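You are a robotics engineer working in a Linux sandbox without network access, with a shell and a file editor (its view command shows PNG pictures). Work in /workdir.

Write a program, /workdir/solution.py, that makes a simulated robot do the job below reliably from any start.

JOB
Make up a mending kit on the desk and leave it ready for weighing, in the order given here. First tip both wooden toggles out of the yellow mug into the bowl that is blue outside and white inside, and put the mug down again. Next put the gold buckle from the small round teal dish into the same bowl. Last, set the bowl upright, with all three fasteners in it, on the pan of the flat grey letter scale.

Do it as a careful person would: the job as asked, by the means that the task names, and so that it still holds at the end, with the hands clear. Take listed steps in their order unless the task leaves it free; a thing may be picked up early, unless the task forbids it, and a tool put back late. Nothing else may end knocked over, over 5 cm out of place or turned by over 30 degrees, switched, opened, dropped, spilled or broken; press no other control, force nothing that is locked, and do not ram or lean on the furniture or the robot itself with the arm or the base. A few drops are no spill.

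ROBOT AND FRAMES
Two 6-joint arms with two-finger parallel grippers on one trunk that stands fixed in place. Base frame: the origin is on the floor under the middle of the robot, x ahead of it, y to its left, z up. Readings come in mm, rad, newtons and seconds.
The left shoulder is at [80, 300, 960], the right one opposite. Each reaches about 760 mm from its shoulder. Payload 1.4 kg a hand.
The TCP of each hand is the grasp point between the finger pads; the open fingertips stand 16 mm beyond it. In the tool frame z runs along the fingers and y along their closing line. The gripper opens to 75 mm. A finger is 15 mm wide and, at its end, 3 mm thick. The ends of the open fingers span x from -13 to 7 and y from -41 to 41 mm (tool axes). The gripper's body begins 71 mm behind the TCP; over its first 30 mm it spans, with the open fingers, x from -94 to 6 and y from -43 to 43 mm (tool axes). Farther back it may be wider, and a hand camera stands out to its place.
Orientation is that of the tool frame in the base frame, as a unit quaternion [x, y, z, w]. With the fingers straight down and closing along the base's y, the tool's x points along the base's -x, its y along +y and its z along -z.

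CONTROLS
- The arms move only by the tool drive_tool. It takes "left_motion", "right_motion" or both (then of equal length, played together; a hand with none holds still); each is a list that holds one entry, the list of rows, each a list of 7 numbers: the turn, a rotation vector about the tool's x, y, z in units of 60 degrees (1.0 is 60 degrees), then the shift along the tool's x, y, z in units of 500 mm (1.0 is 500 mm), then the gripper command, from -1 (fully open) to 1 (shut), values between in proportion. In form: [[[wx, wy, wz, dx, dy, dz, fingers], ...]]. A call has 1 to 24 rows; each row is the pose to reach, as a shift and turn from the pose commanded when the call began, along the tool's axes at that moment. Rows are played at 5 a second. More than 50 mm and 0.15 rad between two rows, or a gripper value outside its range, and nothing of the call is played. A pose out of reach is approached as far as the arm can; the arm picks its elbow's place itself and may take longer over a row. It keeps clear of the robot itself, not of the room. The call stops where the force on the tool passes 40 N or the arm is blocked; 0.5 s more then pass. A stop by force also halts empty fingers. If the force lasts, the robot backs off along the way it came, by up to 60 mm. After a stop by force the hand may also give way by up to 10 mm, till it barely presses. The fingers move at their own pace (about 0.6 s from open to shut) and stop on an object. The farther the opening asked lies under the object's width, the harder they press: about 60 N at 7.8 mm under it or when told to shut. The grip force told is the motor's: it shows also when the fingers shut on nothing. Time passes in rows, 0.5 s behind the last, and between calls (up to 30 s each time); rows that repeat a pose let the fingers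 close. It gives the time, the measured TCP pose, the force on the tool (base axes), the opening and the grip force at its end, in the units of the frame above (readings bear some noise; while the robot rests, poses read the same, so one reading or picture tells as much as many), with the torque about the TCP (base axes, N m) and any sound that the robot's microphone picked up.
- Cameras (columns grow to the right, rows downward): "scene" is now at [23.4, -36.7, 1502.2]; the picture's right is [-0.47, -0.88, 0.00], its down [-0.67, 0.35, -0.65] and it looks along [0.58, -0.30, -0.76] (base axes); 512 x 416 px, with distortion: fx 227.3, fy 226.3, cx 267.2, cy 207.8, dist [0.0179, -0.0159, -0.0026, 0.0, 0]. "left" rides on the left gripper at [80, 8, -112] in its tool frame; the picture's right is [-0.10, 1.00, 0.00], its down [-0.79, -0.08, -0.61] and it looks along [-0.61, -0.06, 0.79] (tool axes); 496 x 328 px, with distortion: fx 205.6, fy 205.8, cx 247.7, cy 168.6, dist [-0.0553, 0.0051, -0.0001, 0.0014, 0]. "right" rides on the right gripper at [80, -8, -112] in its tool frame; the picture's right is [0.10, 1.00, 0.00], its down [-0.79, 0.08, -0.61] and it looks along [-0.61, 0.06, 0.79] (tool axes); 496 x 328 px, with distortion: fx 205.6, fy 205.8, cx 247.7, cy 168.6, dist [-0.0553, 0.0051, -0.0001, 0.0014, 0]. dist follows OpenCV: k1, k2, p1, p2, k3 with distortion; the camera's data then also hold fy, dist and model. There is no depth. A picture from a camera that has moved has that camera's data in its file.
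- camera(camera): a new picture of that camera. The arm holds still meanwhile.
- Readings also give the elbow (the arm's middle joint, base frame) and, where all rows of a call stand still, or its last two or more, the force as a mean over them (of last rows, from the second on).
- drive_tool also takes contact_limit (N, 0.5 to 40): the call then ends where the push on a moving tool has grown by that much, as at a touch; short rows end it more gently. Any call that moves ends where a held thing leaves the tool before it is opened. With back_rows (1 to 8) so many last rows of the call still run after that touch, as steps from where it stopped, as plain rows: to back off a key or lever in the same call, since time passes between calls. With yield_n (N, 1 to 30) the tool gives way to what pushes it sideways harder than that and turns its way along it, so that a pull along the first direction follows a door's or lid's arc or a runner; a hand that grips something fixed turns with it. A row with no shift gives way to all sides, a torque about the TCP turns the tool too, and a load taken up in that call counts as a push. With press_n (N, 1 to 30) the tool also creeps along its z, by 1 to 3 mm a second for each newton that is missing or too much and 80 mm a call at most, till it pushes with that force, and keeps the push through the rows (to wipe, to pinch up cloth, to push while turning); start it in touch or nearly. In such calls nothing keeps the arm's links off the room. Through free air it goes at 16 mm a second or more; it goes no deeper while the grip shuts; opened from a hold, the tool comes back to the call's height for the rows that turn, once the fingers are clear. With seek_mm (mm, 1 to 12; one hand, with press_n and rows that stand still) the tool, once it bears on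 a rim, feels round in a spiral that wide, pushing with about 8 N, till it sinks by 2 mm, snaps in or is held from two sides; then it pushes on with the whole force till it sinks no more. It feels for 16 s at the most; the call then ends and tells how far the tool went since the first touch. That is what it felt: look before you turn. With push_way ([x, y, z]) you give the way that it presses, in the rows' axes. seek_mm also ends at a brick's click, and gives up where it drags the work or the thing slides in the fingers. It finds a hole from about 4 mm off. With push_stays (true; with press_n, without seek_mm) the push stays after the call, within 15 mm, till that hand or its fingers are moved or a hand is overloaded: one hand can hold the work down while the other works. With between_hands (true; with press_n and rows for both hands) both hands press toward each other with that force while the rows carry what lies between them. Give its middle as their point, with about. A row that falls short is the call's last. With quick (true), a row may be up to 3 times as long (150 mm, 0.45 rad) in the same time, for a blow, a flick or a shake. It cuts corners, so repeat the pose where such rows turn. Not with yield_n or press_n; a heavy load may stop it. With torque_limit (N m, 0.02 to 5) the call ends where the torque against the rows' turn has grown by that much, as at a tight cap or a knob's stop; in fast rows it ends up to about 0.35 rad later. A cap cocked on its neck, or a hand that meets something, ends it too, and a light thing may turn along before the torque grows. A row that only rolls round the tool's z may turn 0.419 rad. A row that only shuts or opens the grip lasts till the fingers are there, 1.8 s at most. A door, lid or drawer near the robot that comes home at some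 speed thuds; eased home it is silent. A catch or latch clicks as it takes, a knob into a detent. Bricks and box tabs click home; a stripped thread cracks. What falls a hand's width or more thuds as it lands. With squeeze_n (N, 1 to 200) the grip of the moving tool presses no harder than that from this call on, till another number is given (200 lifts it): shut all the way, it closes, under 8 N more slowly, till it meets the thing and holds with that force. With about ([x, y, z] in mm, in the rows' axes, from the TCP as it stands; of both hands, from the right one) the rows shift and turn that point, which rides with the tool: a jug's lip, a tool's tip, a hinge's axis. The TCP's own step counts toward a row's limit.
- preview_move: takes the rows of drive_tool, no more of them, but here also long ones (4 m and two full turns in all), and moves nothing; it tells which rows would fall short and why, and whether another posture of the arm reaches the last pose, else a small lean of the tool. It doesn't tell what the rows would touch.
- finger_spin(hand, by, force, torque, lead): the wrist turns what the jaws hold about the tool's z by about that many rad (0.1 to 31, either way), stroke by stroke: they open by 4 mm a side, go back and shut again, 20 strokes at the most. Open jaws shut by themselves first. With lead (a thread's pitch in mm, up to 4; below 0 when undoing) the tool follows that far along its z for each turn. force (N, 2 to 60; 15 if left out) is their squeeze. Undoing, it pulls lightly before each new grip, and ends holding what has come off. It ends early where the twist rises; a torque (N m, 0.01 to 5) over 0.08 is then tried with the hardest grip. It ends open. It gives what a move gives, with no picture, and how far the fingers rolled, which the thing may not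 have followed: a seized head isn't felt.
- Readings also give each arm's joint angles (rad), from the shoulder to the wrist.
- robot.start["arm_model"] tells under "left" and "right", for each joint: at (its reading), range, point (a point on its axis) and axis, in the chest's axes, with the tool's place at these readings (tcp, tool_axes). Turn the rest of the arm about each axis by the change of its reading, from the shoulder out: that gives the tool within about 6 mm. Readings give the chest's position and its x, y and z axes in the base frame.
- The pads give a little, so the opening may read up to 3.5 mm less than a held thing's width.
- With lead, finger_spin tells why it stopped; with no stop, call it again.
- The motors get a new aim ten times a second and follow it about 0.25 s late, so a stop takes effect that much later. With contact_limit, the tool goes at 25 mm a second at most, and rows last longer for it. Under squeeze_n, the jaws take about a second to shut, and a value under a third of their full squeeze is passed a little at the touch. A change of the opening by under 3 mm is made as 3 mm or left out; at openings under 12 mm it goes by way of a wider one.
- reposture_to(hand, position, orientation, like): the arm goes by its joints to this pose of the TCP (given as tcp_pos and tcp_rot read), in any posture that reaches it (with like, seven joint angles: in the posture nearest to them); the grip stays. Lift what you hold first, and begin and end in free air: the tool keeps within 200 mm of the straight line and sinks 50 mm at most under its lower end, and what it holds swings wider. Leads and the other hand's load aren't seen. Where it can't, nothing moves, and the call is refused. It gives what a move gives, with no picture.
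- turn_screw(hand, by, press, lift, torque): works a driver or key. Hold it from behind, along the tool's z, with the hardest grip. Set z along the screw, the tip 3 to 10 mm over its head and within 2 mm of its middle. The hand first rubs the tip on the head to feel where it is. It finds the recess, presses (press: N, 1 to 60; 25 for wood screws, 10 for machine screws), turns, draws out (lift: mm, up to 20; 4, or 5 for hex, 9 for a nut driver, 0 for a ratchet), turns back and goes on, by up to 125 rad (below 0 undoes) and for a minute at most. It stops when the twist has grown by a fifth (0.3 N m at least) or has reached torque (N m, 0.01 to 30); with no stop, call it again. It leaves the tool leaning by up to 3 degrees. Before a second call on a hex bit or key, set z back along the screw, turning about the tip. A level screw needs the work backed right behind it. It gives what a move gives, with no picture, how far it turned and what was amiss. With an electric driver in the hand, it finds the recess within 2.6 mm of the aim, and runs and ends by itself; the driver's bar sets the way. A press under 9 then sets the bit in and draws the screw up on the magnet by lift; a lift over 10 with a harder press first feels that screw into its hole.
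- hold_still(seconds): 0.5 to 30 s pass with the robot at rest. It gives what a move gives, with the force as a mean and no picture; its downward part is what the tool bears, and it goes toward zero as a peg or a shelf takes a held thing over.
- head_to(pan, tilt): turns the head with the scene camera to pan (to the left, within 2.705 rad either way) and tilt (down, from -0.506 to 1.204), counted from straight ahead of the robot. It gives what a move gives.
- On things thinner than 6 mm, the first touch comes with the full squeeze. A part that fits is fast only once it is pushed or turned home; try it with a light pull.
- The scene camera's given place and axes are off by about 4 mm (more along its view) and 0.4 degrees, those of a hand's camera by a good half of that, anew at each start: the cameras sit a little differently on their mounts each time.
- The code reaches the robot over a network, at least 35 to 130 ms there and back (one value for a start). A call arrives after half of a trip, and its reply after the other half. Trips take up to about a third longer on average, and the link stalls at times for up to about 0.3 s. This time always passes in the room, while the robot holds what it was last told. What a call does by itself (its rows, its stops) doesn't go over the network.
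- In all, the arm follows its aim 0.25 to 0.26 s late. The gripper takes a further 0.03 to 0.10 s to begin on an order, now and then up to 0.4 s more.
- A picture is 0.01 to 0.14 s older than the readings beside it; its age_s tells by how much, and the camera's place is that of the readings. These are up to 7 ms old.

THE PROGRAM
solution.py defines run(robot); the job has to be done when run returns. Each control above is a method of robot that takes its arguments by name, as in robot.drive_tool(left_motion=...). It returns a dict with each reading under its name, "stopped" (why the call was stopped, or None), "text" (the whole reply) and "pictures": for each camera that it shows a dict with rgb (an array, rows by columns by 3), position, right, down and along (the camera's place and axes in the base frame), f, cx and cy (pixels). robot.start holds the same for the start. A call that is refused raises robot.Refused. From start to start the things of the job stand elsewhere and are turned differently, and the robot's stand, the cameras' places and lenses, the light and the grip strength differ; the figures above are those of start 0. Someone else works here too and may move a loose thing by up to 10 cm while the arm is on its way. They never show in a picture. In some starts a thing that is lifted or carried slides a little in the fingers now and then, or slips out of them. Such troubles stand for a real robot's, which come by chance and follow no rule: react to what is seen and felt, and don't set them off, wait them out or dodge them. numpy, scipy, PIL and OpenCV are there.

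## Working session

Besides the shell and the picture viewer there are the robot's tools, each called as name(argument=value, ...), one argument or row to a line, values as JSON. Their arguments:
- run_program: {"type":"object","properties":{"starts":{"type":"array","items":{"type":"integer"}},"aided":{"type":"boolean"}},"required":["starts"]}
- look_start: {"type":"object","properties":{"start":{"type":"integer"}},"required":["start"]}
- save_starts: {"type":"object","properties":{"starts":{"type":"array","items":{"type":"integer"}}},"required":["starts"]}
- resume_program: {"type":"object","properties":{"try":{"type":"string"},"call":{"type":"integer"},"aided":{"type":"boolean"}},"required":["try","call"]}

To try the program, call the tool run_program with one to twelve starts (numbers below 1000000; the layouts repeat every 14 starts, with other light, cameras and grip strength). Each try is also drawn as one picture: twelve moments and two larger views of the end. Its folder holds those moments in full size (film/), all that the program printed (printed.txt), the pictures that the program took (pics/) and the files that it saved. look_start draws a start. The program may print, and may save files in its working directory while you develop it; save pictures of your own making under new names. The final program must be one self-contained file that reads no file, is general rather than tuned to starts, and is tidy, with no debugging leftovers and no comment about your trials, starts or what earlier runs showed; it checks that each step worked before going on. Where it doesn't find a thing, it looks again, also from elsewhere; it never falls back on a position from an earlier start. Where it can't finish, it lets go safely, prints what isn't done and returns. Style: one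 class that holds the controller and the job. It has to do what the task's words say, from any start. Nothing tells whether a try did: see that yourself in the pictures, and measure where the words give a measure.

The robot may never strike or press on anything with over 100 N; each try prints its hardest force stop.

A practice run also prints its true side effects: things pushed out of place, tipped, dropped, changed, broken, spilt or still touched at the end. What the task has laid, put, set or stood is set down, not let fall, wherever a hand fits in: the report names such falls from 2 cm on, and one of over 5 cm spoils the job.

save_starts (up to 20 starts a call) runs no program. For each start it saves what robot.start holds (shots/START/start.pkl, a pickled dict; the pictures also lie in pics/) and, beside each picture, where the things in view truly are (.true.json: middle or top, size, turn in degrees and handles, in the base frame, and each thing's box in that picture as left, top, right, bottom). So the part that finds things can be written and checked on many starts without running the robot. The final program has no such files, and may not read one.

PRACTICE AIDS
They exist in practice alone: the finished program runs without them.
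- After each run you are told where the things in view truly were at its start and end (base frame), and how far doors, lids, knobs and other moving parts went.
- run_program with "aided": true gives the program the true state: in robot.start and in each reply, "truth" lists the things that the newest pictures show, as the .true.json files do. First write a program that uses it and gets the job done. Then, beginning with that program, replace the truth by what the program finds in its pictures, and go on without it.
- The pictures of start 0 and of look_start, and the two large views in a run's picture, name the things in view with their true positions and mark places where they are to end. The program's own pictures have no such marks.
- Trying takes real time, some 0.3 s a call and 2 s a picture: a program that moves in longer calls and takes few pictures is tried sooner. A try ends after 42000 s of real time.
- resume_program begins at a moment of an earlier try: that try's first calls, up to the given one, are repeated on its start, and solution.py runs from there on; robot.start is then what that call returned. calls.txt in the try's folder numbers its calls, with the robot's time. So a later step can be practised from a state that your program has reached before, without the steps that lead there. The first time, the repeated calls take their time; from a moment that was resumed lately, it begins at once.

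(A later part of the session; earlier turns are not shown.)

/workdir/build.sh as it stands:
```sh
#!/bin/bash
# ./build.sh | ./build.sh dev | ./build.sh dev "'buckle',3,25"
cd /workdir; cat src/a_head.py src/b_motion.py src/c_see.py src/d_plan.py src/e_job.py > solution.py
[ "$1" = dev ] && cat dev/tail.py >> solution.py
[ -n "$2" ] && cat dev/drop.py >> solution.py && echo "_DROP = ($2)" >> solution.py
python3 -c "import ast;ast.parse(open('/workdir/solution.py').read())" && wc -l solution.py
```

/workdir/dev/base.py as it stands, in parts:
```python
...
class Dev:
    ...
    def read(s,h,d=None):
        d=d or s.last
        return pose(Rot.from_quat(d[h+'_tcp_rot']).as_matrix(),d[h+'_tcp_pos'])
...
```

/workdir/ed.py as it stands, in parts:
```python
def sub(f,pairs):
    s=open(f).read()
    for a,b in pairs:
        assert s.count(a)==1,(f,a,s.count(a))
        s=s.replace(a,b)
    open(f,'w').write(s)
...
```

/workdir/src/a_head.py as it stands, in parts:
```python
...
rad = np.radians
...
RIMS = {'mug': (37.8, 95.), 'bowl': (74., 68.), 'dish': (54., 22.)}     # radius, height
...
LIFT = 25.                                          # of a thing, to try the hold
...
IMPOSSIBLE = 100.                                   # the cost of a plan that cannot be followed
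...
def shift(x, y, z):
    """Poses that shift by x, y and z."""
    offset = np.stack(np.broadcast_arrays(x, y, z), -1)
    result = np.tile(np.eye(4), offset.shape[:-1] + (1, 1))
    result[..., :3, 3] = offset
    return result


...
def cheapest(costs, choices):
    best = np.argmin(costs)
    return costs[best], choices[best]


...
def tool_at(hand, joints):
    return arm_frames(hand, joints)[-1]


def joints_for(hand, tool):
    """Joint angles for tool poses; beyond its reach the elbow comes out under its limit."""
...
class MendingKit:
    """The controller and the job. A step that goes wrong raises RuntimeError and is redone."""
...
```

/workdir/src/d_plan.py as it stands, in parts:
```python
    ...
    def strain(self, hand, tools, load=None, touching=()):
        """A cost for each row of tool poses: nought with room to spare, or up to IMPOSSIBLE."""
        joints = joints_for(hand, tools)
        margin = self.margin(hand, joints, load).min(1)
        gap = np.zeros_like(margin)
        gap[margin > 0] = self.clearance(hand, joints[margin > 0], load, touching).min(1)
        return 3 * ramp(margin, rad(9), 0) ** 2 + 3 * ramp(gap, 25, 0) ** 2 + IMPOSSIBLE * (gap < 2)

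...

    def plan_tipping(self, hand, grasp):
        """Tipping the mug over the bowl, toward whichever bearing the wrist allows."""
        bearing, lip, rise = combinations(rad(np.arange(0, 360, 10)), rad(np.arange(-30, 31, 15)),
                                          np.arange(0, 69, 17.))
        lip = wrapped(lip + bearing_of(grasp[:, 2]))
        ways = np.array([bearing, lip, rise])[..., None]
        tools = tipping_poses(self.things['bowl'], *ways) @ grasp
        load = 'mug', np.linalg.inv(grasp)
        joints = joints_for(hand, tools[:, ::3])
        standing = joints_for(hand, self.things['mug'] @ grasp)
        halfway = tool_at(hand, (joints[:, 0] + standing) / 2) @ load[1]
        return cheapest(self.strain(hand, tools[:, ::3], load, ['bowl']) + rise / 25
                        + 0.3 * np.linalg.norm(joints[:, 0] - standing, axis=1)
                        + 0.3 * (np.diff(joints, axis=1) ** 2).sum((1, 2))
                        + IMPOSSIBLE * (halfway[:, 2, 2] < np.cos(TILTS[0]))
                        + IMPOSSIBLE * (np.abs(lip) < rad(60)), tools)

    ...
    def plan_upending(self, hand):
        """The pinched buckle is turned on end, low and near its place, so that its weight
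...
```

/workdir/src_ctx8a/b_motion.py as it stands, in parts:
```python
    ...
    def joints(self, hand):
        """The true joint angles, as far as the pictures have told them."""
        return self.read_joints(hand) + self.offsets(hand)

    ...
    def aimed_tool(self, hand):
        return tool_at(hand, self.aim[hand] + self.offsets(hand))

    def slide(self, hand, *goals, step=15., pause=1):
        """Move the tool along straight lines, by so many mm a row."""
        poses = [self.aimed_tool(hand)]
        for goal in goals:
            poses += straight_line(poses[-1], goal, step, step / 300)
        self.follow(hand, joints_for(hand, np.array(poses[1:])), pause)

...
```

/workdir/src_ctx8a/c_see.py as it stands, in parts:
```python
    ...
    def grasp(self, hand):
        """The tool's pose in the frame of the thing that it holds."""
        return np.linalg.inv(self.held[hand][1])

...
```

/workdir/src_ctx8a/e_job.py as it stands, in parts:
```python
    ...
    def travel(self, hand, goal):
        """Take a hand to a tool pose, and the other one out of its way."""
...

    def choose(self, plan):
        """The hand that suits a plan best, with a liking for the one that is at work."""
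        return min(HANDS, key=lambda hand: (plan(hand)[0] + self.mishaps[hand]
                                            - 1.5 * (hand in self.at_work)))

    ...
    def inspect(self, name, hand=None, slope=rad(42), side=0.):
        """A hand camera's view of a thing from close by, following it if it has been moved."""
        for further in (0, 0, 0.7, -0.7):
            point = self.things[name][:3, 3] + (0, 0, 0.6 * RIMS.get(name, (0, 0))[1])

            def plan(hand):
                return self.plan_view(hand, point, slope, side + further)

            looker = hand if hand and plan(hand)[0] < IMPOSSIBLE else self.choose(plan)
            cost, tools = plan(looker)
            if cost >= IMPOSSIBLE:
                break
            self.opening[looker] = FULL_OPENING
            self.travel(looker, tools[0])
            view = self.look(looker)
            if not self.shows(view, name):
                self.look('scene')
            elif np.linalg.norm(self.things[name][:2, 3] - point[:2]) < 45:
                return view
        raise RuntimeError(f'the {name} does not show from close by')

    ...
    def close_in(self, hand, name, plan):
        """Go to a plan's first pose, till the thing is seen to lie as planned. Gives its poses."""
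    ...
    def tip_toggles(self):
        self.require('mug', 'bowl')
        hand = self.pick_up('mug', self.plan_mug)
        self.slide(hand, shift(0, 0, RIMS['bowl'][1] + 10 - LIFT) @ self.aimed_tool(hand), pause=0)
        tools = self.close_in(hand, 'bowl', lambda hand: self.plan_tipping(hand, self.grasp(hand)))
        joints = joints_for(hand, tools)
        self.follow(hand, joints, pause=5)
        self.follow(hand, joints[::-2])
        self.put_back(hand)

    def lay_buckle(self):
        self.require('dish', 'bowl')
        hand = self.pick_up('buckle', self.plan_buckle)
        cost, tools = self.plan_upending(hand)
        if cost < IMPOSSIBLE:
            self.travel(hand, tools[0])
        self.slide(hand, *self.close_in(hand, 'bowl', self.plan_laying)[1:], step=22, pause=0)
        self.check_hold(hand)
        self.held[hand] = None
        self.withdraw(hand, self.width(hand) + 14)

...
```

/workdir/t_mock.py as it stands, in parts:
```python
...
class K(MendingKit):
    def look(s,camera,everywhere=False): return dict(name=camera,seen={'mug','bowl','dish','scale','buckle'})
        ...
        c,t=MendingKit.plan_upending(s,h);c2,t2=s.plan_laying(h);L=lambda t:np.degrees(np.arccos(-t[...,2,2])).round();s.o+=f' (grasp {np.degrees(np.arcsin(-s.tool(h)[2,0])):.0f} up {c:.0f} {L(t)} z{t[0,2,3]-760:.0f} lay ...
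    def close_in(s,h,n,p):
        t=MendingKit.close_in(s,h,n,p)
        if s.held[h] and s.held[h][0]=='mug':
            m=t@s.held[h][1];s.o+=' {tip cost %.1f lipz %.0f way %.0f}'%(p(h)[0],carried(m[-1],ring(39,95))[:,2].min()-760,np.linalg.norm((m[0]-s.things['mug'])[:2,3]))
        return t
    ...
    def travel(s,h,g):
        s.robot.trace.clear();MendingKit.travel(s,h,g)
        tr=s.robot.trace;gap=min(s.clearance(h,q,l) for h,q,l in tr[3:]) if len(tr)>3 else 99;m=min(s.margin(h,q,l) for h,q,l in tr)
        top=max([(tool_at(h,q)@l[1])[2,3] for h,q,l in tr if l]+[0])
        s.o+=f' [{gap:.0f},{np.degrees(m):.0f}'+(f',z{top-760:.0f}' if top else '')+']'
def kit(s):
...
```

```bash
cd /workdir && python3 - <<'EOF'
from ed import *
sub('src/d_plan.py',[("""        halfway = tool_at(hand, (joints[:, 0] + standing) / 2) @ load[1]
        return cheapest(self.strain(hand, tools[:, ::3], load, ['bowl']) + rise / 25
""","""        halfway = tool_at(hand, (joints[:, 0] + standing) / 2) @ load[1]
        way = np.linalg.norm((tools[:, 0] @ load[1] - self.things['mug'])[:, :2, 3], axis=1)
        return cheapest(self.strain(hand, tools[:, ::3], load, ['bowl']) + rise / 25 + way / 140
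"""),
("    def plan_tipping(self, hand, grasp):",'''    def plan_leaning(self, hand):
        """The lifted mug is turned toward tipping where it is, low over the desk."""
        first = self.plan_tipping(hand, self.grasp(hand))[1][0]
        tools = tool_at(hand, np.linspace(self.joints(hand), joints_for(hand, first), 20))
        middles = tools @ self.held[hand][1] @ shift(0, 0, 60)
        upright = middles[:, 2, 2]
        tools = (shift(*(middles[0] - middles)[:, :3, 3].T) @ shift(0, 0, 55 * (1 - upright))
                 @ tools)[:, None]
        return cheapest(self.strain(hand, tools, self.held[hand])
                        + 20 * np.abs(upright - np.cos(rad(38))), tools)

    def plan_tipping(self, hand, grasp):''')])
sub('src/e_job.py',[("""        self.slide(hand, shift(0, 0, RIMS['bowl'][1] + 10 - LIFT) @ self.aimed_tool(hand), pause=0)
""","""        self.go_by(hand, self.plan_leaning)
        self.slide(hand, shift(0, 0, RIMS['bowl'][1] - LIFT) @ self.aimed_tool(hand), pause=0)
"""),
("""        cost, tools = self.plan_upending(hand)
        if cost < IMPOSSIBLE:
            self.travel(hand, tools[0])
""","""        self.go_by(hand, self.plan_upending)
"""),
("    def choose(self, plan):",'''    def go_by(self, hand, plan):
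        """Take a hand to a plan's pose, unless that is impossible."""
        cost, tools = plan(hand)
        if cost < IMPOSSIBLE:
            self.travel(hand, tools[0])

    def choose(self, plan):''')])
s=open('t_mock.py').read()
s=s.replace("    def close_in(s,h,n,p):","    def plan_leaning(s,h):\n        c,t=MendingKit.plan_leaning(s,h);s.o+=' <lean %.1f tilt %.0f>'%(c,np.degrees(np.arccos((t[0]@s.held[h][1])[2,2])));return c,t\n    def close_in(s,h,n,p):")
s=s.replace("s.o+=f' [{gap:.0f},{np.degrees(m):.0f}'+(f',z{top-760:.0f}' if top else '')+']'","s.o+=f' [{gap:.0f},{np.degrees(m):.0f}'+(f',z{top-760:.0f},n{len(tr)}' if top else '')+']'")
open('t_mock.py','w').write(s)
EOF
python3 t_mock.py | grep -v "^The" | sed 's/buckle:.*//' | cut -c1-200
```

```text
0  [22,25] [28,24] mug:right <lean 0.3 tilt 37> [15,23,z48,n12] [14,20,z104,n12] {tip cost 2.3 lipz 60 way 88} [13,21,z108,n17] [21,23] [24,22] [37,18] 
1  [22,18] [24,18] mug:right <lean 0.1 tilt 39> [14,19,z49,n12] [15,15,z105,n10] {tip cost 3.3 lipz 60 way 73} [12,16,z106,n18] [17,16] [27,16] [26,14] 
2  [22,21] [25,21] mug:right <lean 0.2 tilt 39> [14,21,z50,n14] [15,15,z105,n13] {tip cost 3.6 lipz 60 way 112} [13,15,z101,n19] [17,19] [33,15] [38,15] 
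3  [21,27] [25,15] mug:right <lean 0.2 tilt 39> [17,18,z49,n14] [10,6,z101,n16] {tip cost 3.7 lipz 60 way 99} [21,6,z100,n24] [16,11] [36,11] [32,17] 
4  [22,6] [23,8] mug:left <lean 3.0 tilt 26> [14,5,z38,n9] [1,-0,z108,n26] {tip cost 6.8 lipz 128 way 238} [17,15,z112,n26] [26,19] [25,8] [40,8] 
5  [22,16] [26,16] mug:right <lean 0.1 tilt 38> [14,14,z50,n13] [15,10,z105,n12] {tip cost 2.6 lipz 60 way 92} [13,10,z106,n18] [21,18] [24,18] [23,15] 
6  [50,7] [26,7] mug:left <lean 3.3 tilt 21> [13,7,z32,n8] [16,-0,z105,n12] {tip cost 3.0 lipz 60 way 91} [12,9,z105,n16] [20,10] [22,10] [35,9] 
7  [59,8] [32,8] mug:right <lean 2.2 tilt 28> [13,7,z38,n11] [16,-0,z105,n13] {tip cost 3.4 lipz 60 way 118} [12,11,z100,n18] [20,11] [35,11] [38,15] 
8  [22,19] [25,19] mug:right <lean 0.2 tilt 39> [14,20,z50,n13] [15,14,z105,n10] {tip cost 2.9 lipz 60 way 54} [13,14,z106,n19] [17,16] [28,16] [32,16] 
9  [21,7] [23,7] mug:right <lean 0.5 tilt 38> [14,5,z49,n12] [16,-0,z106,n15] {tip cost 2.5 lipz 60 way 68} [12,11,z105,n17] [17,12] [25,12] [32,10] 
10  [25,22] [27,6] mug:right <lean 0.3 tilt 37> [17,9,z47,n14] [9,16,z101,n15] {tip cost 4.0 lipz 60 way 128} [20,8,z106,n26] [19,6] [21,13] [40,7] 
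11  [22,20] [27,20] mug:right <lean 0.3 tilt 37> [14,18,z48,n11] [15,14,z105,n12] {tip cost 2.8 lipz 60 way 98} [13,22,z108,n17] [20,20] [24,20] [18,17] 
12  [59,8] [32,8] mug:right <lean 0.1 tilt 38> [14,8,z49,n10] [16,2,z106,n10] {tip cost 3.7 lipz 77 way 52} [12,12,z110,n15] [16,6] [36,6] [37,17] 
13  [45,13] [29,13] mug:left <lean 2.8 tilt 24> [14,7,z74,n11] [16,-0,z106,n14] {tip cost 2.9 lipz 60 way 117} [12,14,z100,n17] [17,9] [25,9] [34,19] 
```

```bash
cd /workdir && python3 - <<'EOF'
from ed import *
sub('src/e_job.py',[("""        self.slide(hand, shift(0, 0, RIMS['bowl'][1] - LIFT) @ self.aimed_tool(hand), pause=0)
""","""        self.look('scene')
""")])
EOF
python3 t_mock.py | grep -v "^The" | sed 's/buckle:.*//' | cut -c1-160
```

```text
0  [22,25] [28,24] mug:right <lean 0.3 tilt 37> [15,23,z48,n12] [14,21,z104,n12] {tip cost 2.3 lipz 60 way 88} [13,21,z108,n17] [21,23] [24,22] [37,18] 
1  [22,18] [24,18] mug:right <lean 0.1 tilt 39> [14,19,z49,n12] [15,16,z105,n10] {tip cost 3.3 lipz 60 way 73} [12,16,z106,n18] [17,16] [27,16] [26,14] 
2  [22,21] [25,21] mug:right <lean 0.2 tilt 39> [14,21,z50,n14] [15,15,z105,n14] {tip cost 3.6 lipz 60 way 112} [13,15,z101,n19] [17,19] [33,15] [38,15] 
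3  [21,27] [25,15] mug:right <lean 0.2 tilt 39> [17,18,z49,n14] [10,6,z101,n17] {tip cost 3.7 lipz 60 way 99} [21,6,z100,n24] [16,11] [36,11] [32,17] 
4  [22,6] [23,8] mug:left <lean 3.0 tilt 26> [14,5,z38,n9] [13,5,z103,n21] {tip cost 6.8 lipz 128 way 238} [17,15,z112,n26] [26,19] [25,8] [40,8] 
5  [22,16] [26,16] mug:right <lean 0.1 tilt 38> [14,14,z50,n13] [15,10,z105,n12] {tip cost 2.6 lipz 60 way 92} [13,10,z106,n18] [21,18] [24,18] [23,15] 
6  [50,7] [26,7] mug:left <lean 3.3 tilt 21> [13,7,z32,n8] [16,7,z110,n12] {tip cost 3.0 lipz 60 way 91} [12,9,z105,n16] [20,10] [22,10] [35,9] 
7  [59,8] [32,8] mug:right <lean 2.2 tilt 28> [13,7,z38,n11] [16,7,z105,n14] {tip cost 3.4 lipz 60 way 118} [12,11,z100,n18] [20,11] [35,11] [38,15] 
8  [22,19] [25,19] mug:right <lean 0.2 tilt 39> [14,20,z50,n13] [16,14,z108,n10] {tip cost 2.9 lipz 60 way 54} [13,14,z106,n19] [17,16] [28,16] [32,16] 
9  [21,7] [23,7] mug:right <lean 0.5 tilt 38> [14,5,z49,n12] [16,5,z105,n10] {tip cost 2.5 lipz 60 way 68} [12,11,z105,n17] [17,12] [25,12] [32,10] 
10  [25,22] [27,6] mug:right <lean 0.3 tilt 37> [17,9,z47,n14] [9,16,z101,n17] {tip cost 4.0 lipz 60 way 128} [20,8,z106,n26] [19,6] [21,13] [40,7] 
11  [22,20] [27,20] mug:right <lean 0.3 tilt 37> [14,18,z48,n11] [15,18,z105,n12] {tip cost 2.8 lipz 60 way 98} [13,22,z108,n17] [20,20] [24,20] [18,17] 
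12  [59,8] [32,8] mug:right <lean 0.1 tilt 38> [14,8,z49,n10] [15,8,z105,n10] {tip cost 3.7 lipz 77 way 52} [12,12,z110,n15] [16,6] [36,6] [37,17] 
13  [45,13] [29,13] mug:left <lean 2.8 tilt 24> [14,7,z74,n11] [15,7,z105,n14] {tip cost 2.9 lipz 60 way 117} [12,14,z100,n17] [17,9] [25,9] [34,19] 
```

```bash
cd /workdir; cat replay.py | head -40; python3 replay.py 028_start155:181 029_start163:98 028_start154:73 032_start175:36,37,38 2>&1 | tail; grep "look" runs/032_start175/log.txt | tail -4;  grep "look" runs/032_start178/log.txt | tail -3; grep "look\|buckle" runs/028_start154/log.txt | sed -n 12,30p | cut -c1-120
```

```text
import sys,pickle,time,numpy as np,cv2,types,glob
exec(''.join(open(f'/workdir/src/{f}.py').read() for f in('a_head','b_motion','c_see','d_plan','e_job')))
np.set_printoptions(precision=2,suppress=True,linewidth=200)
_fl=MendingKit.fit_lines
def _fit(self,view,*a):
    r=_fl(self,view,*a);view['fit']=r[2].round(2);return r
MendingKit.fit_lines=_fit
def views(run):
    return pickle.load(open(glob.glob(f'/workdir/runs/{run}*/views.pkl')[0],'rb'))
def restore(e):
    n,cam,ev,state,pic,tr=e
    k=MendingKit.__new__(MendingKit);k.__dict__.update(pickle.loads(state))
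    k.__dict__.setdefault('handle_signs',np.zeros(180))
    k.__dict__.setdefault('buckle_in_dish',shift(0,0,4))
    k.__dict__.setdefault('looked_from',dict(k.home));k.__dict__.setdefault('mishaps',dict.fromkeys(HANDS,0))
    k.robot=types.SimpleNamespace(camera=lambda camera:{'pictures':{camera:pic}})
    return k
def draw(k,v,n=''):
    im=(v['rgb'][:,:,::-1]*(.6+.4*v['free'][...,None])).astype(np.uint8).copy()
    T=dict(k.things)
    for h in HANDS:
        if k.held[h]:T[k.held[h][0]]=k.held_pose(h)
    for name,p in T.items():
        pts=ring(*RIMS[name],36) if name in RIMS else np.array([(x,y,0) for x in np.linspace(-110,110,12) for y in(-85,85)]+[(x,y,0) for y in np.linspace(-85,85,10) for x in(-110,110)]) if name=='scale' else np.array([(x,y,3) for x in(-16,16) for y in(-12,12)])
        for q in k.pixels(v,carried(p,pts)):cv2.circle(im,tuple(int(round(a)) for a in q),1,(0,255,0) if name in v.get('seen',[]) else (0,0,255),-1)
    cv2.putText(im,str(n),(4,16),0,.5,(0,255,255),1)
    return cv2.copyMakeBorder(im,0,416-im.shape[0],0,512-im.shape[1],cv2.BORDER_CONSTANT)
def grid(ims,cols=3):
    ims=ims+[ims[0]*0]*(-len(ims)%cols)
    cv2.imwrite('/workdir/v/a.png',np.vstack([np.hstack(ims[i:i+cols]) for i in range(0,len(ims),cols)]))
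if __name__=='__main__':
    ims=[]
    for arg in sys.argv[1:]:
        run,ns=arg.split(':')
        for e in views(run):
            if str(e[0]) in ns.split(','):
                k=restore(e);v=k.look(e[1],e[2]);print(run,e[0],v['seen']);ims.append(draw(k,v,f'{run} {e[0]}'))
    grid(ims)
028_start155 181 {'mug', 'bowl'}
029_start163 98 {'mug', 'bowl'}
028_start154 73 {'scale', 'dish'}
032_start175 38 {'bowl'}
#13 look right: bowl[-6.  2.] mug[-9.  3.]+3deg (mugness 0.96)
#24 look scene: bowl[-7.  1.] dish[-8.  3.] scale[-7. -2.] (scale 0.85)
#35 look scene: bowl[-6.  1.] dish[-8.  4.] scale[-7.  2.] (scale 0.90)
#38 look left: bowl[-4. -3.]
#11 look right: bowl[-4.  2.] mug[-3.  2.]+5deg (mugness 0.94)
#24 look scene: bowl[-3.  1.] dish[-3.  3.] scale[-1.  0.] (scale 0.92) (mugness 0.13)
#27 look left: bowl[ 5. -7.]
#41 look right: bowl[8. 1.] dish[5. 3.]
  buckle True 0.87 [334.  19. 764.]
  INHAND #49 buckle tilt-off 0 loc [ 2.  1. 23.] w 23.1
  INHAND #52 buckle tilt-off 114 loc [ 60. -48.  71.] w 45.1
#59 look scene: bowl[7. 0.] dish@[336.  17.] mug[10.  4.]+4deg scale[10. -0.] (scale 0.93) (mugness 0.82)
#62 look right: bowl[8. 3.] dish[6. 1.] mug[10.  3.]+4deg (mugness 0.90)
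#64 look right: bowl[7. 3.] dish[6. 0.]
#66 look right: bowl[8. 1.] mug[8. 4.]+4deg (mugness 0.90)
PICK buckle t 107.8
#68 look right: bowl[9. 0.] dish[5. 1.]
  buckle True 0.58 [405. -81. 760.]
#70 look right: bowl[11.  2.] dish[6. 1.] mug[7. 4.]+4deg (mugness 0.89)
  buckle True 0.59 [407. -81. 760.]
#73 look scene: dish[7. 2.] scale[5. 3.] (scale 0.78)
#74 look right: bowl[10.  2.] dish[7. 2.]
  buckle False 0.34 [407. -81. 760.]
#81 look scene: bowl[7. 0.] dish@[337.  16.] mug[9. 4.]+4deg scale[10. -0.] (scale 0.92) (mugness 0.82)
#84 look left: bowl[5. 5.] mug[9. 5.]+4deg (mugness 0.87)
#86 look left: bowl[6. 5.] mug[7. 7.]+4deg (mugness 0.91)
```

```bash
cd /workdir && python3 replay.py 028_start155:181 028_start154:70,74 032_start175:35 032_start178:24,27
```

```text
028_start155 181 {'mug', 'bowl'}
028_start154 70 {'dish', 'mug', 'bowl'}
028_start154 74 {'dish', 'bowl'}
032_start175 35 {'dish', 'scale', 'bowl'}
032_start178 24 {'dish', 'scale', 'bowl'}
032_start178 27 {'bowl'}
```

View /workdir/v/a.png

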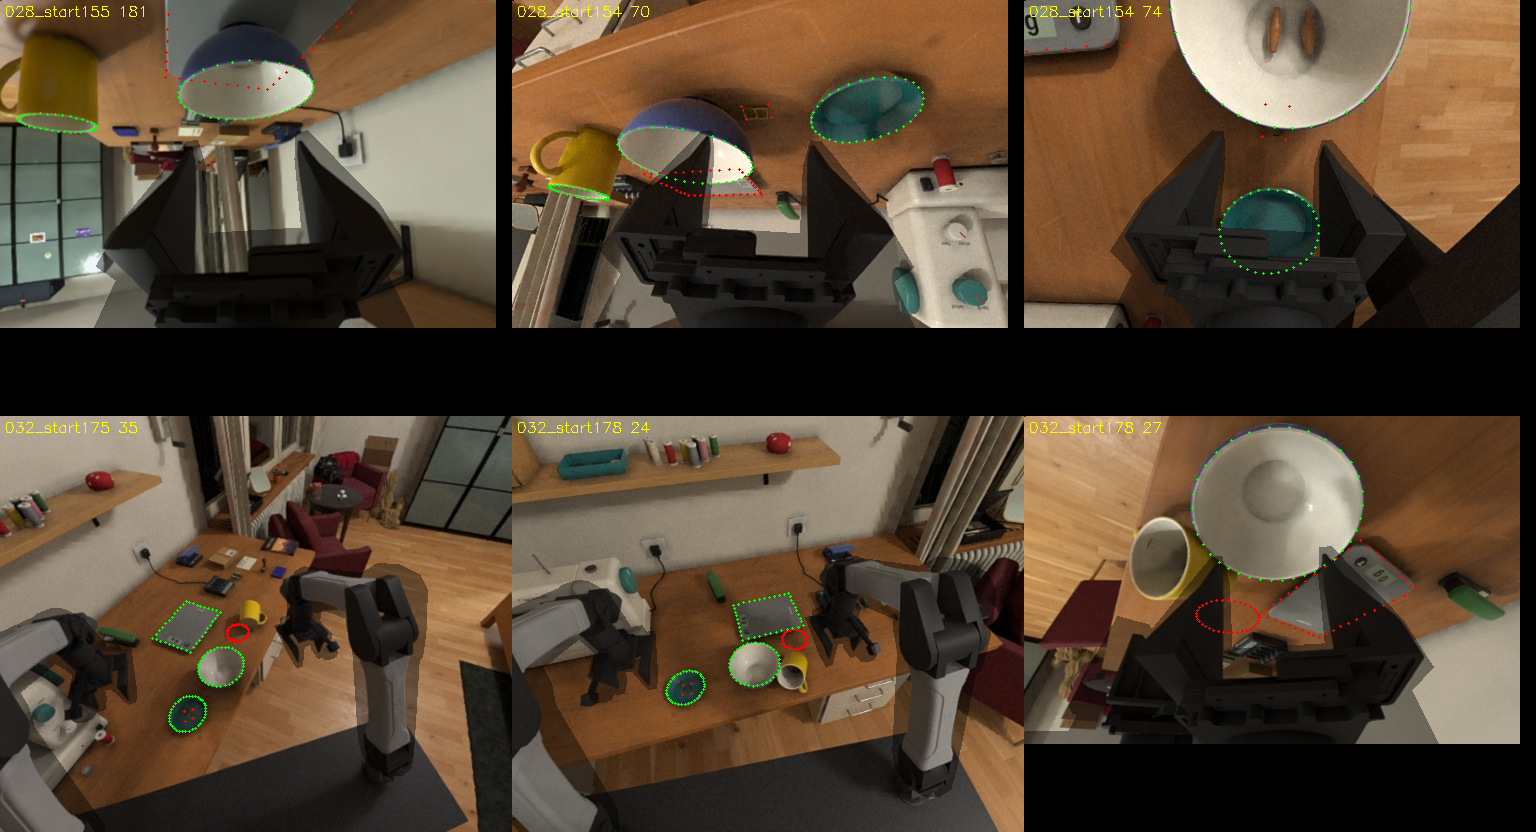

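```bash
cd /workdir
./build.sh dev
```

```text
1561 solution.py
```

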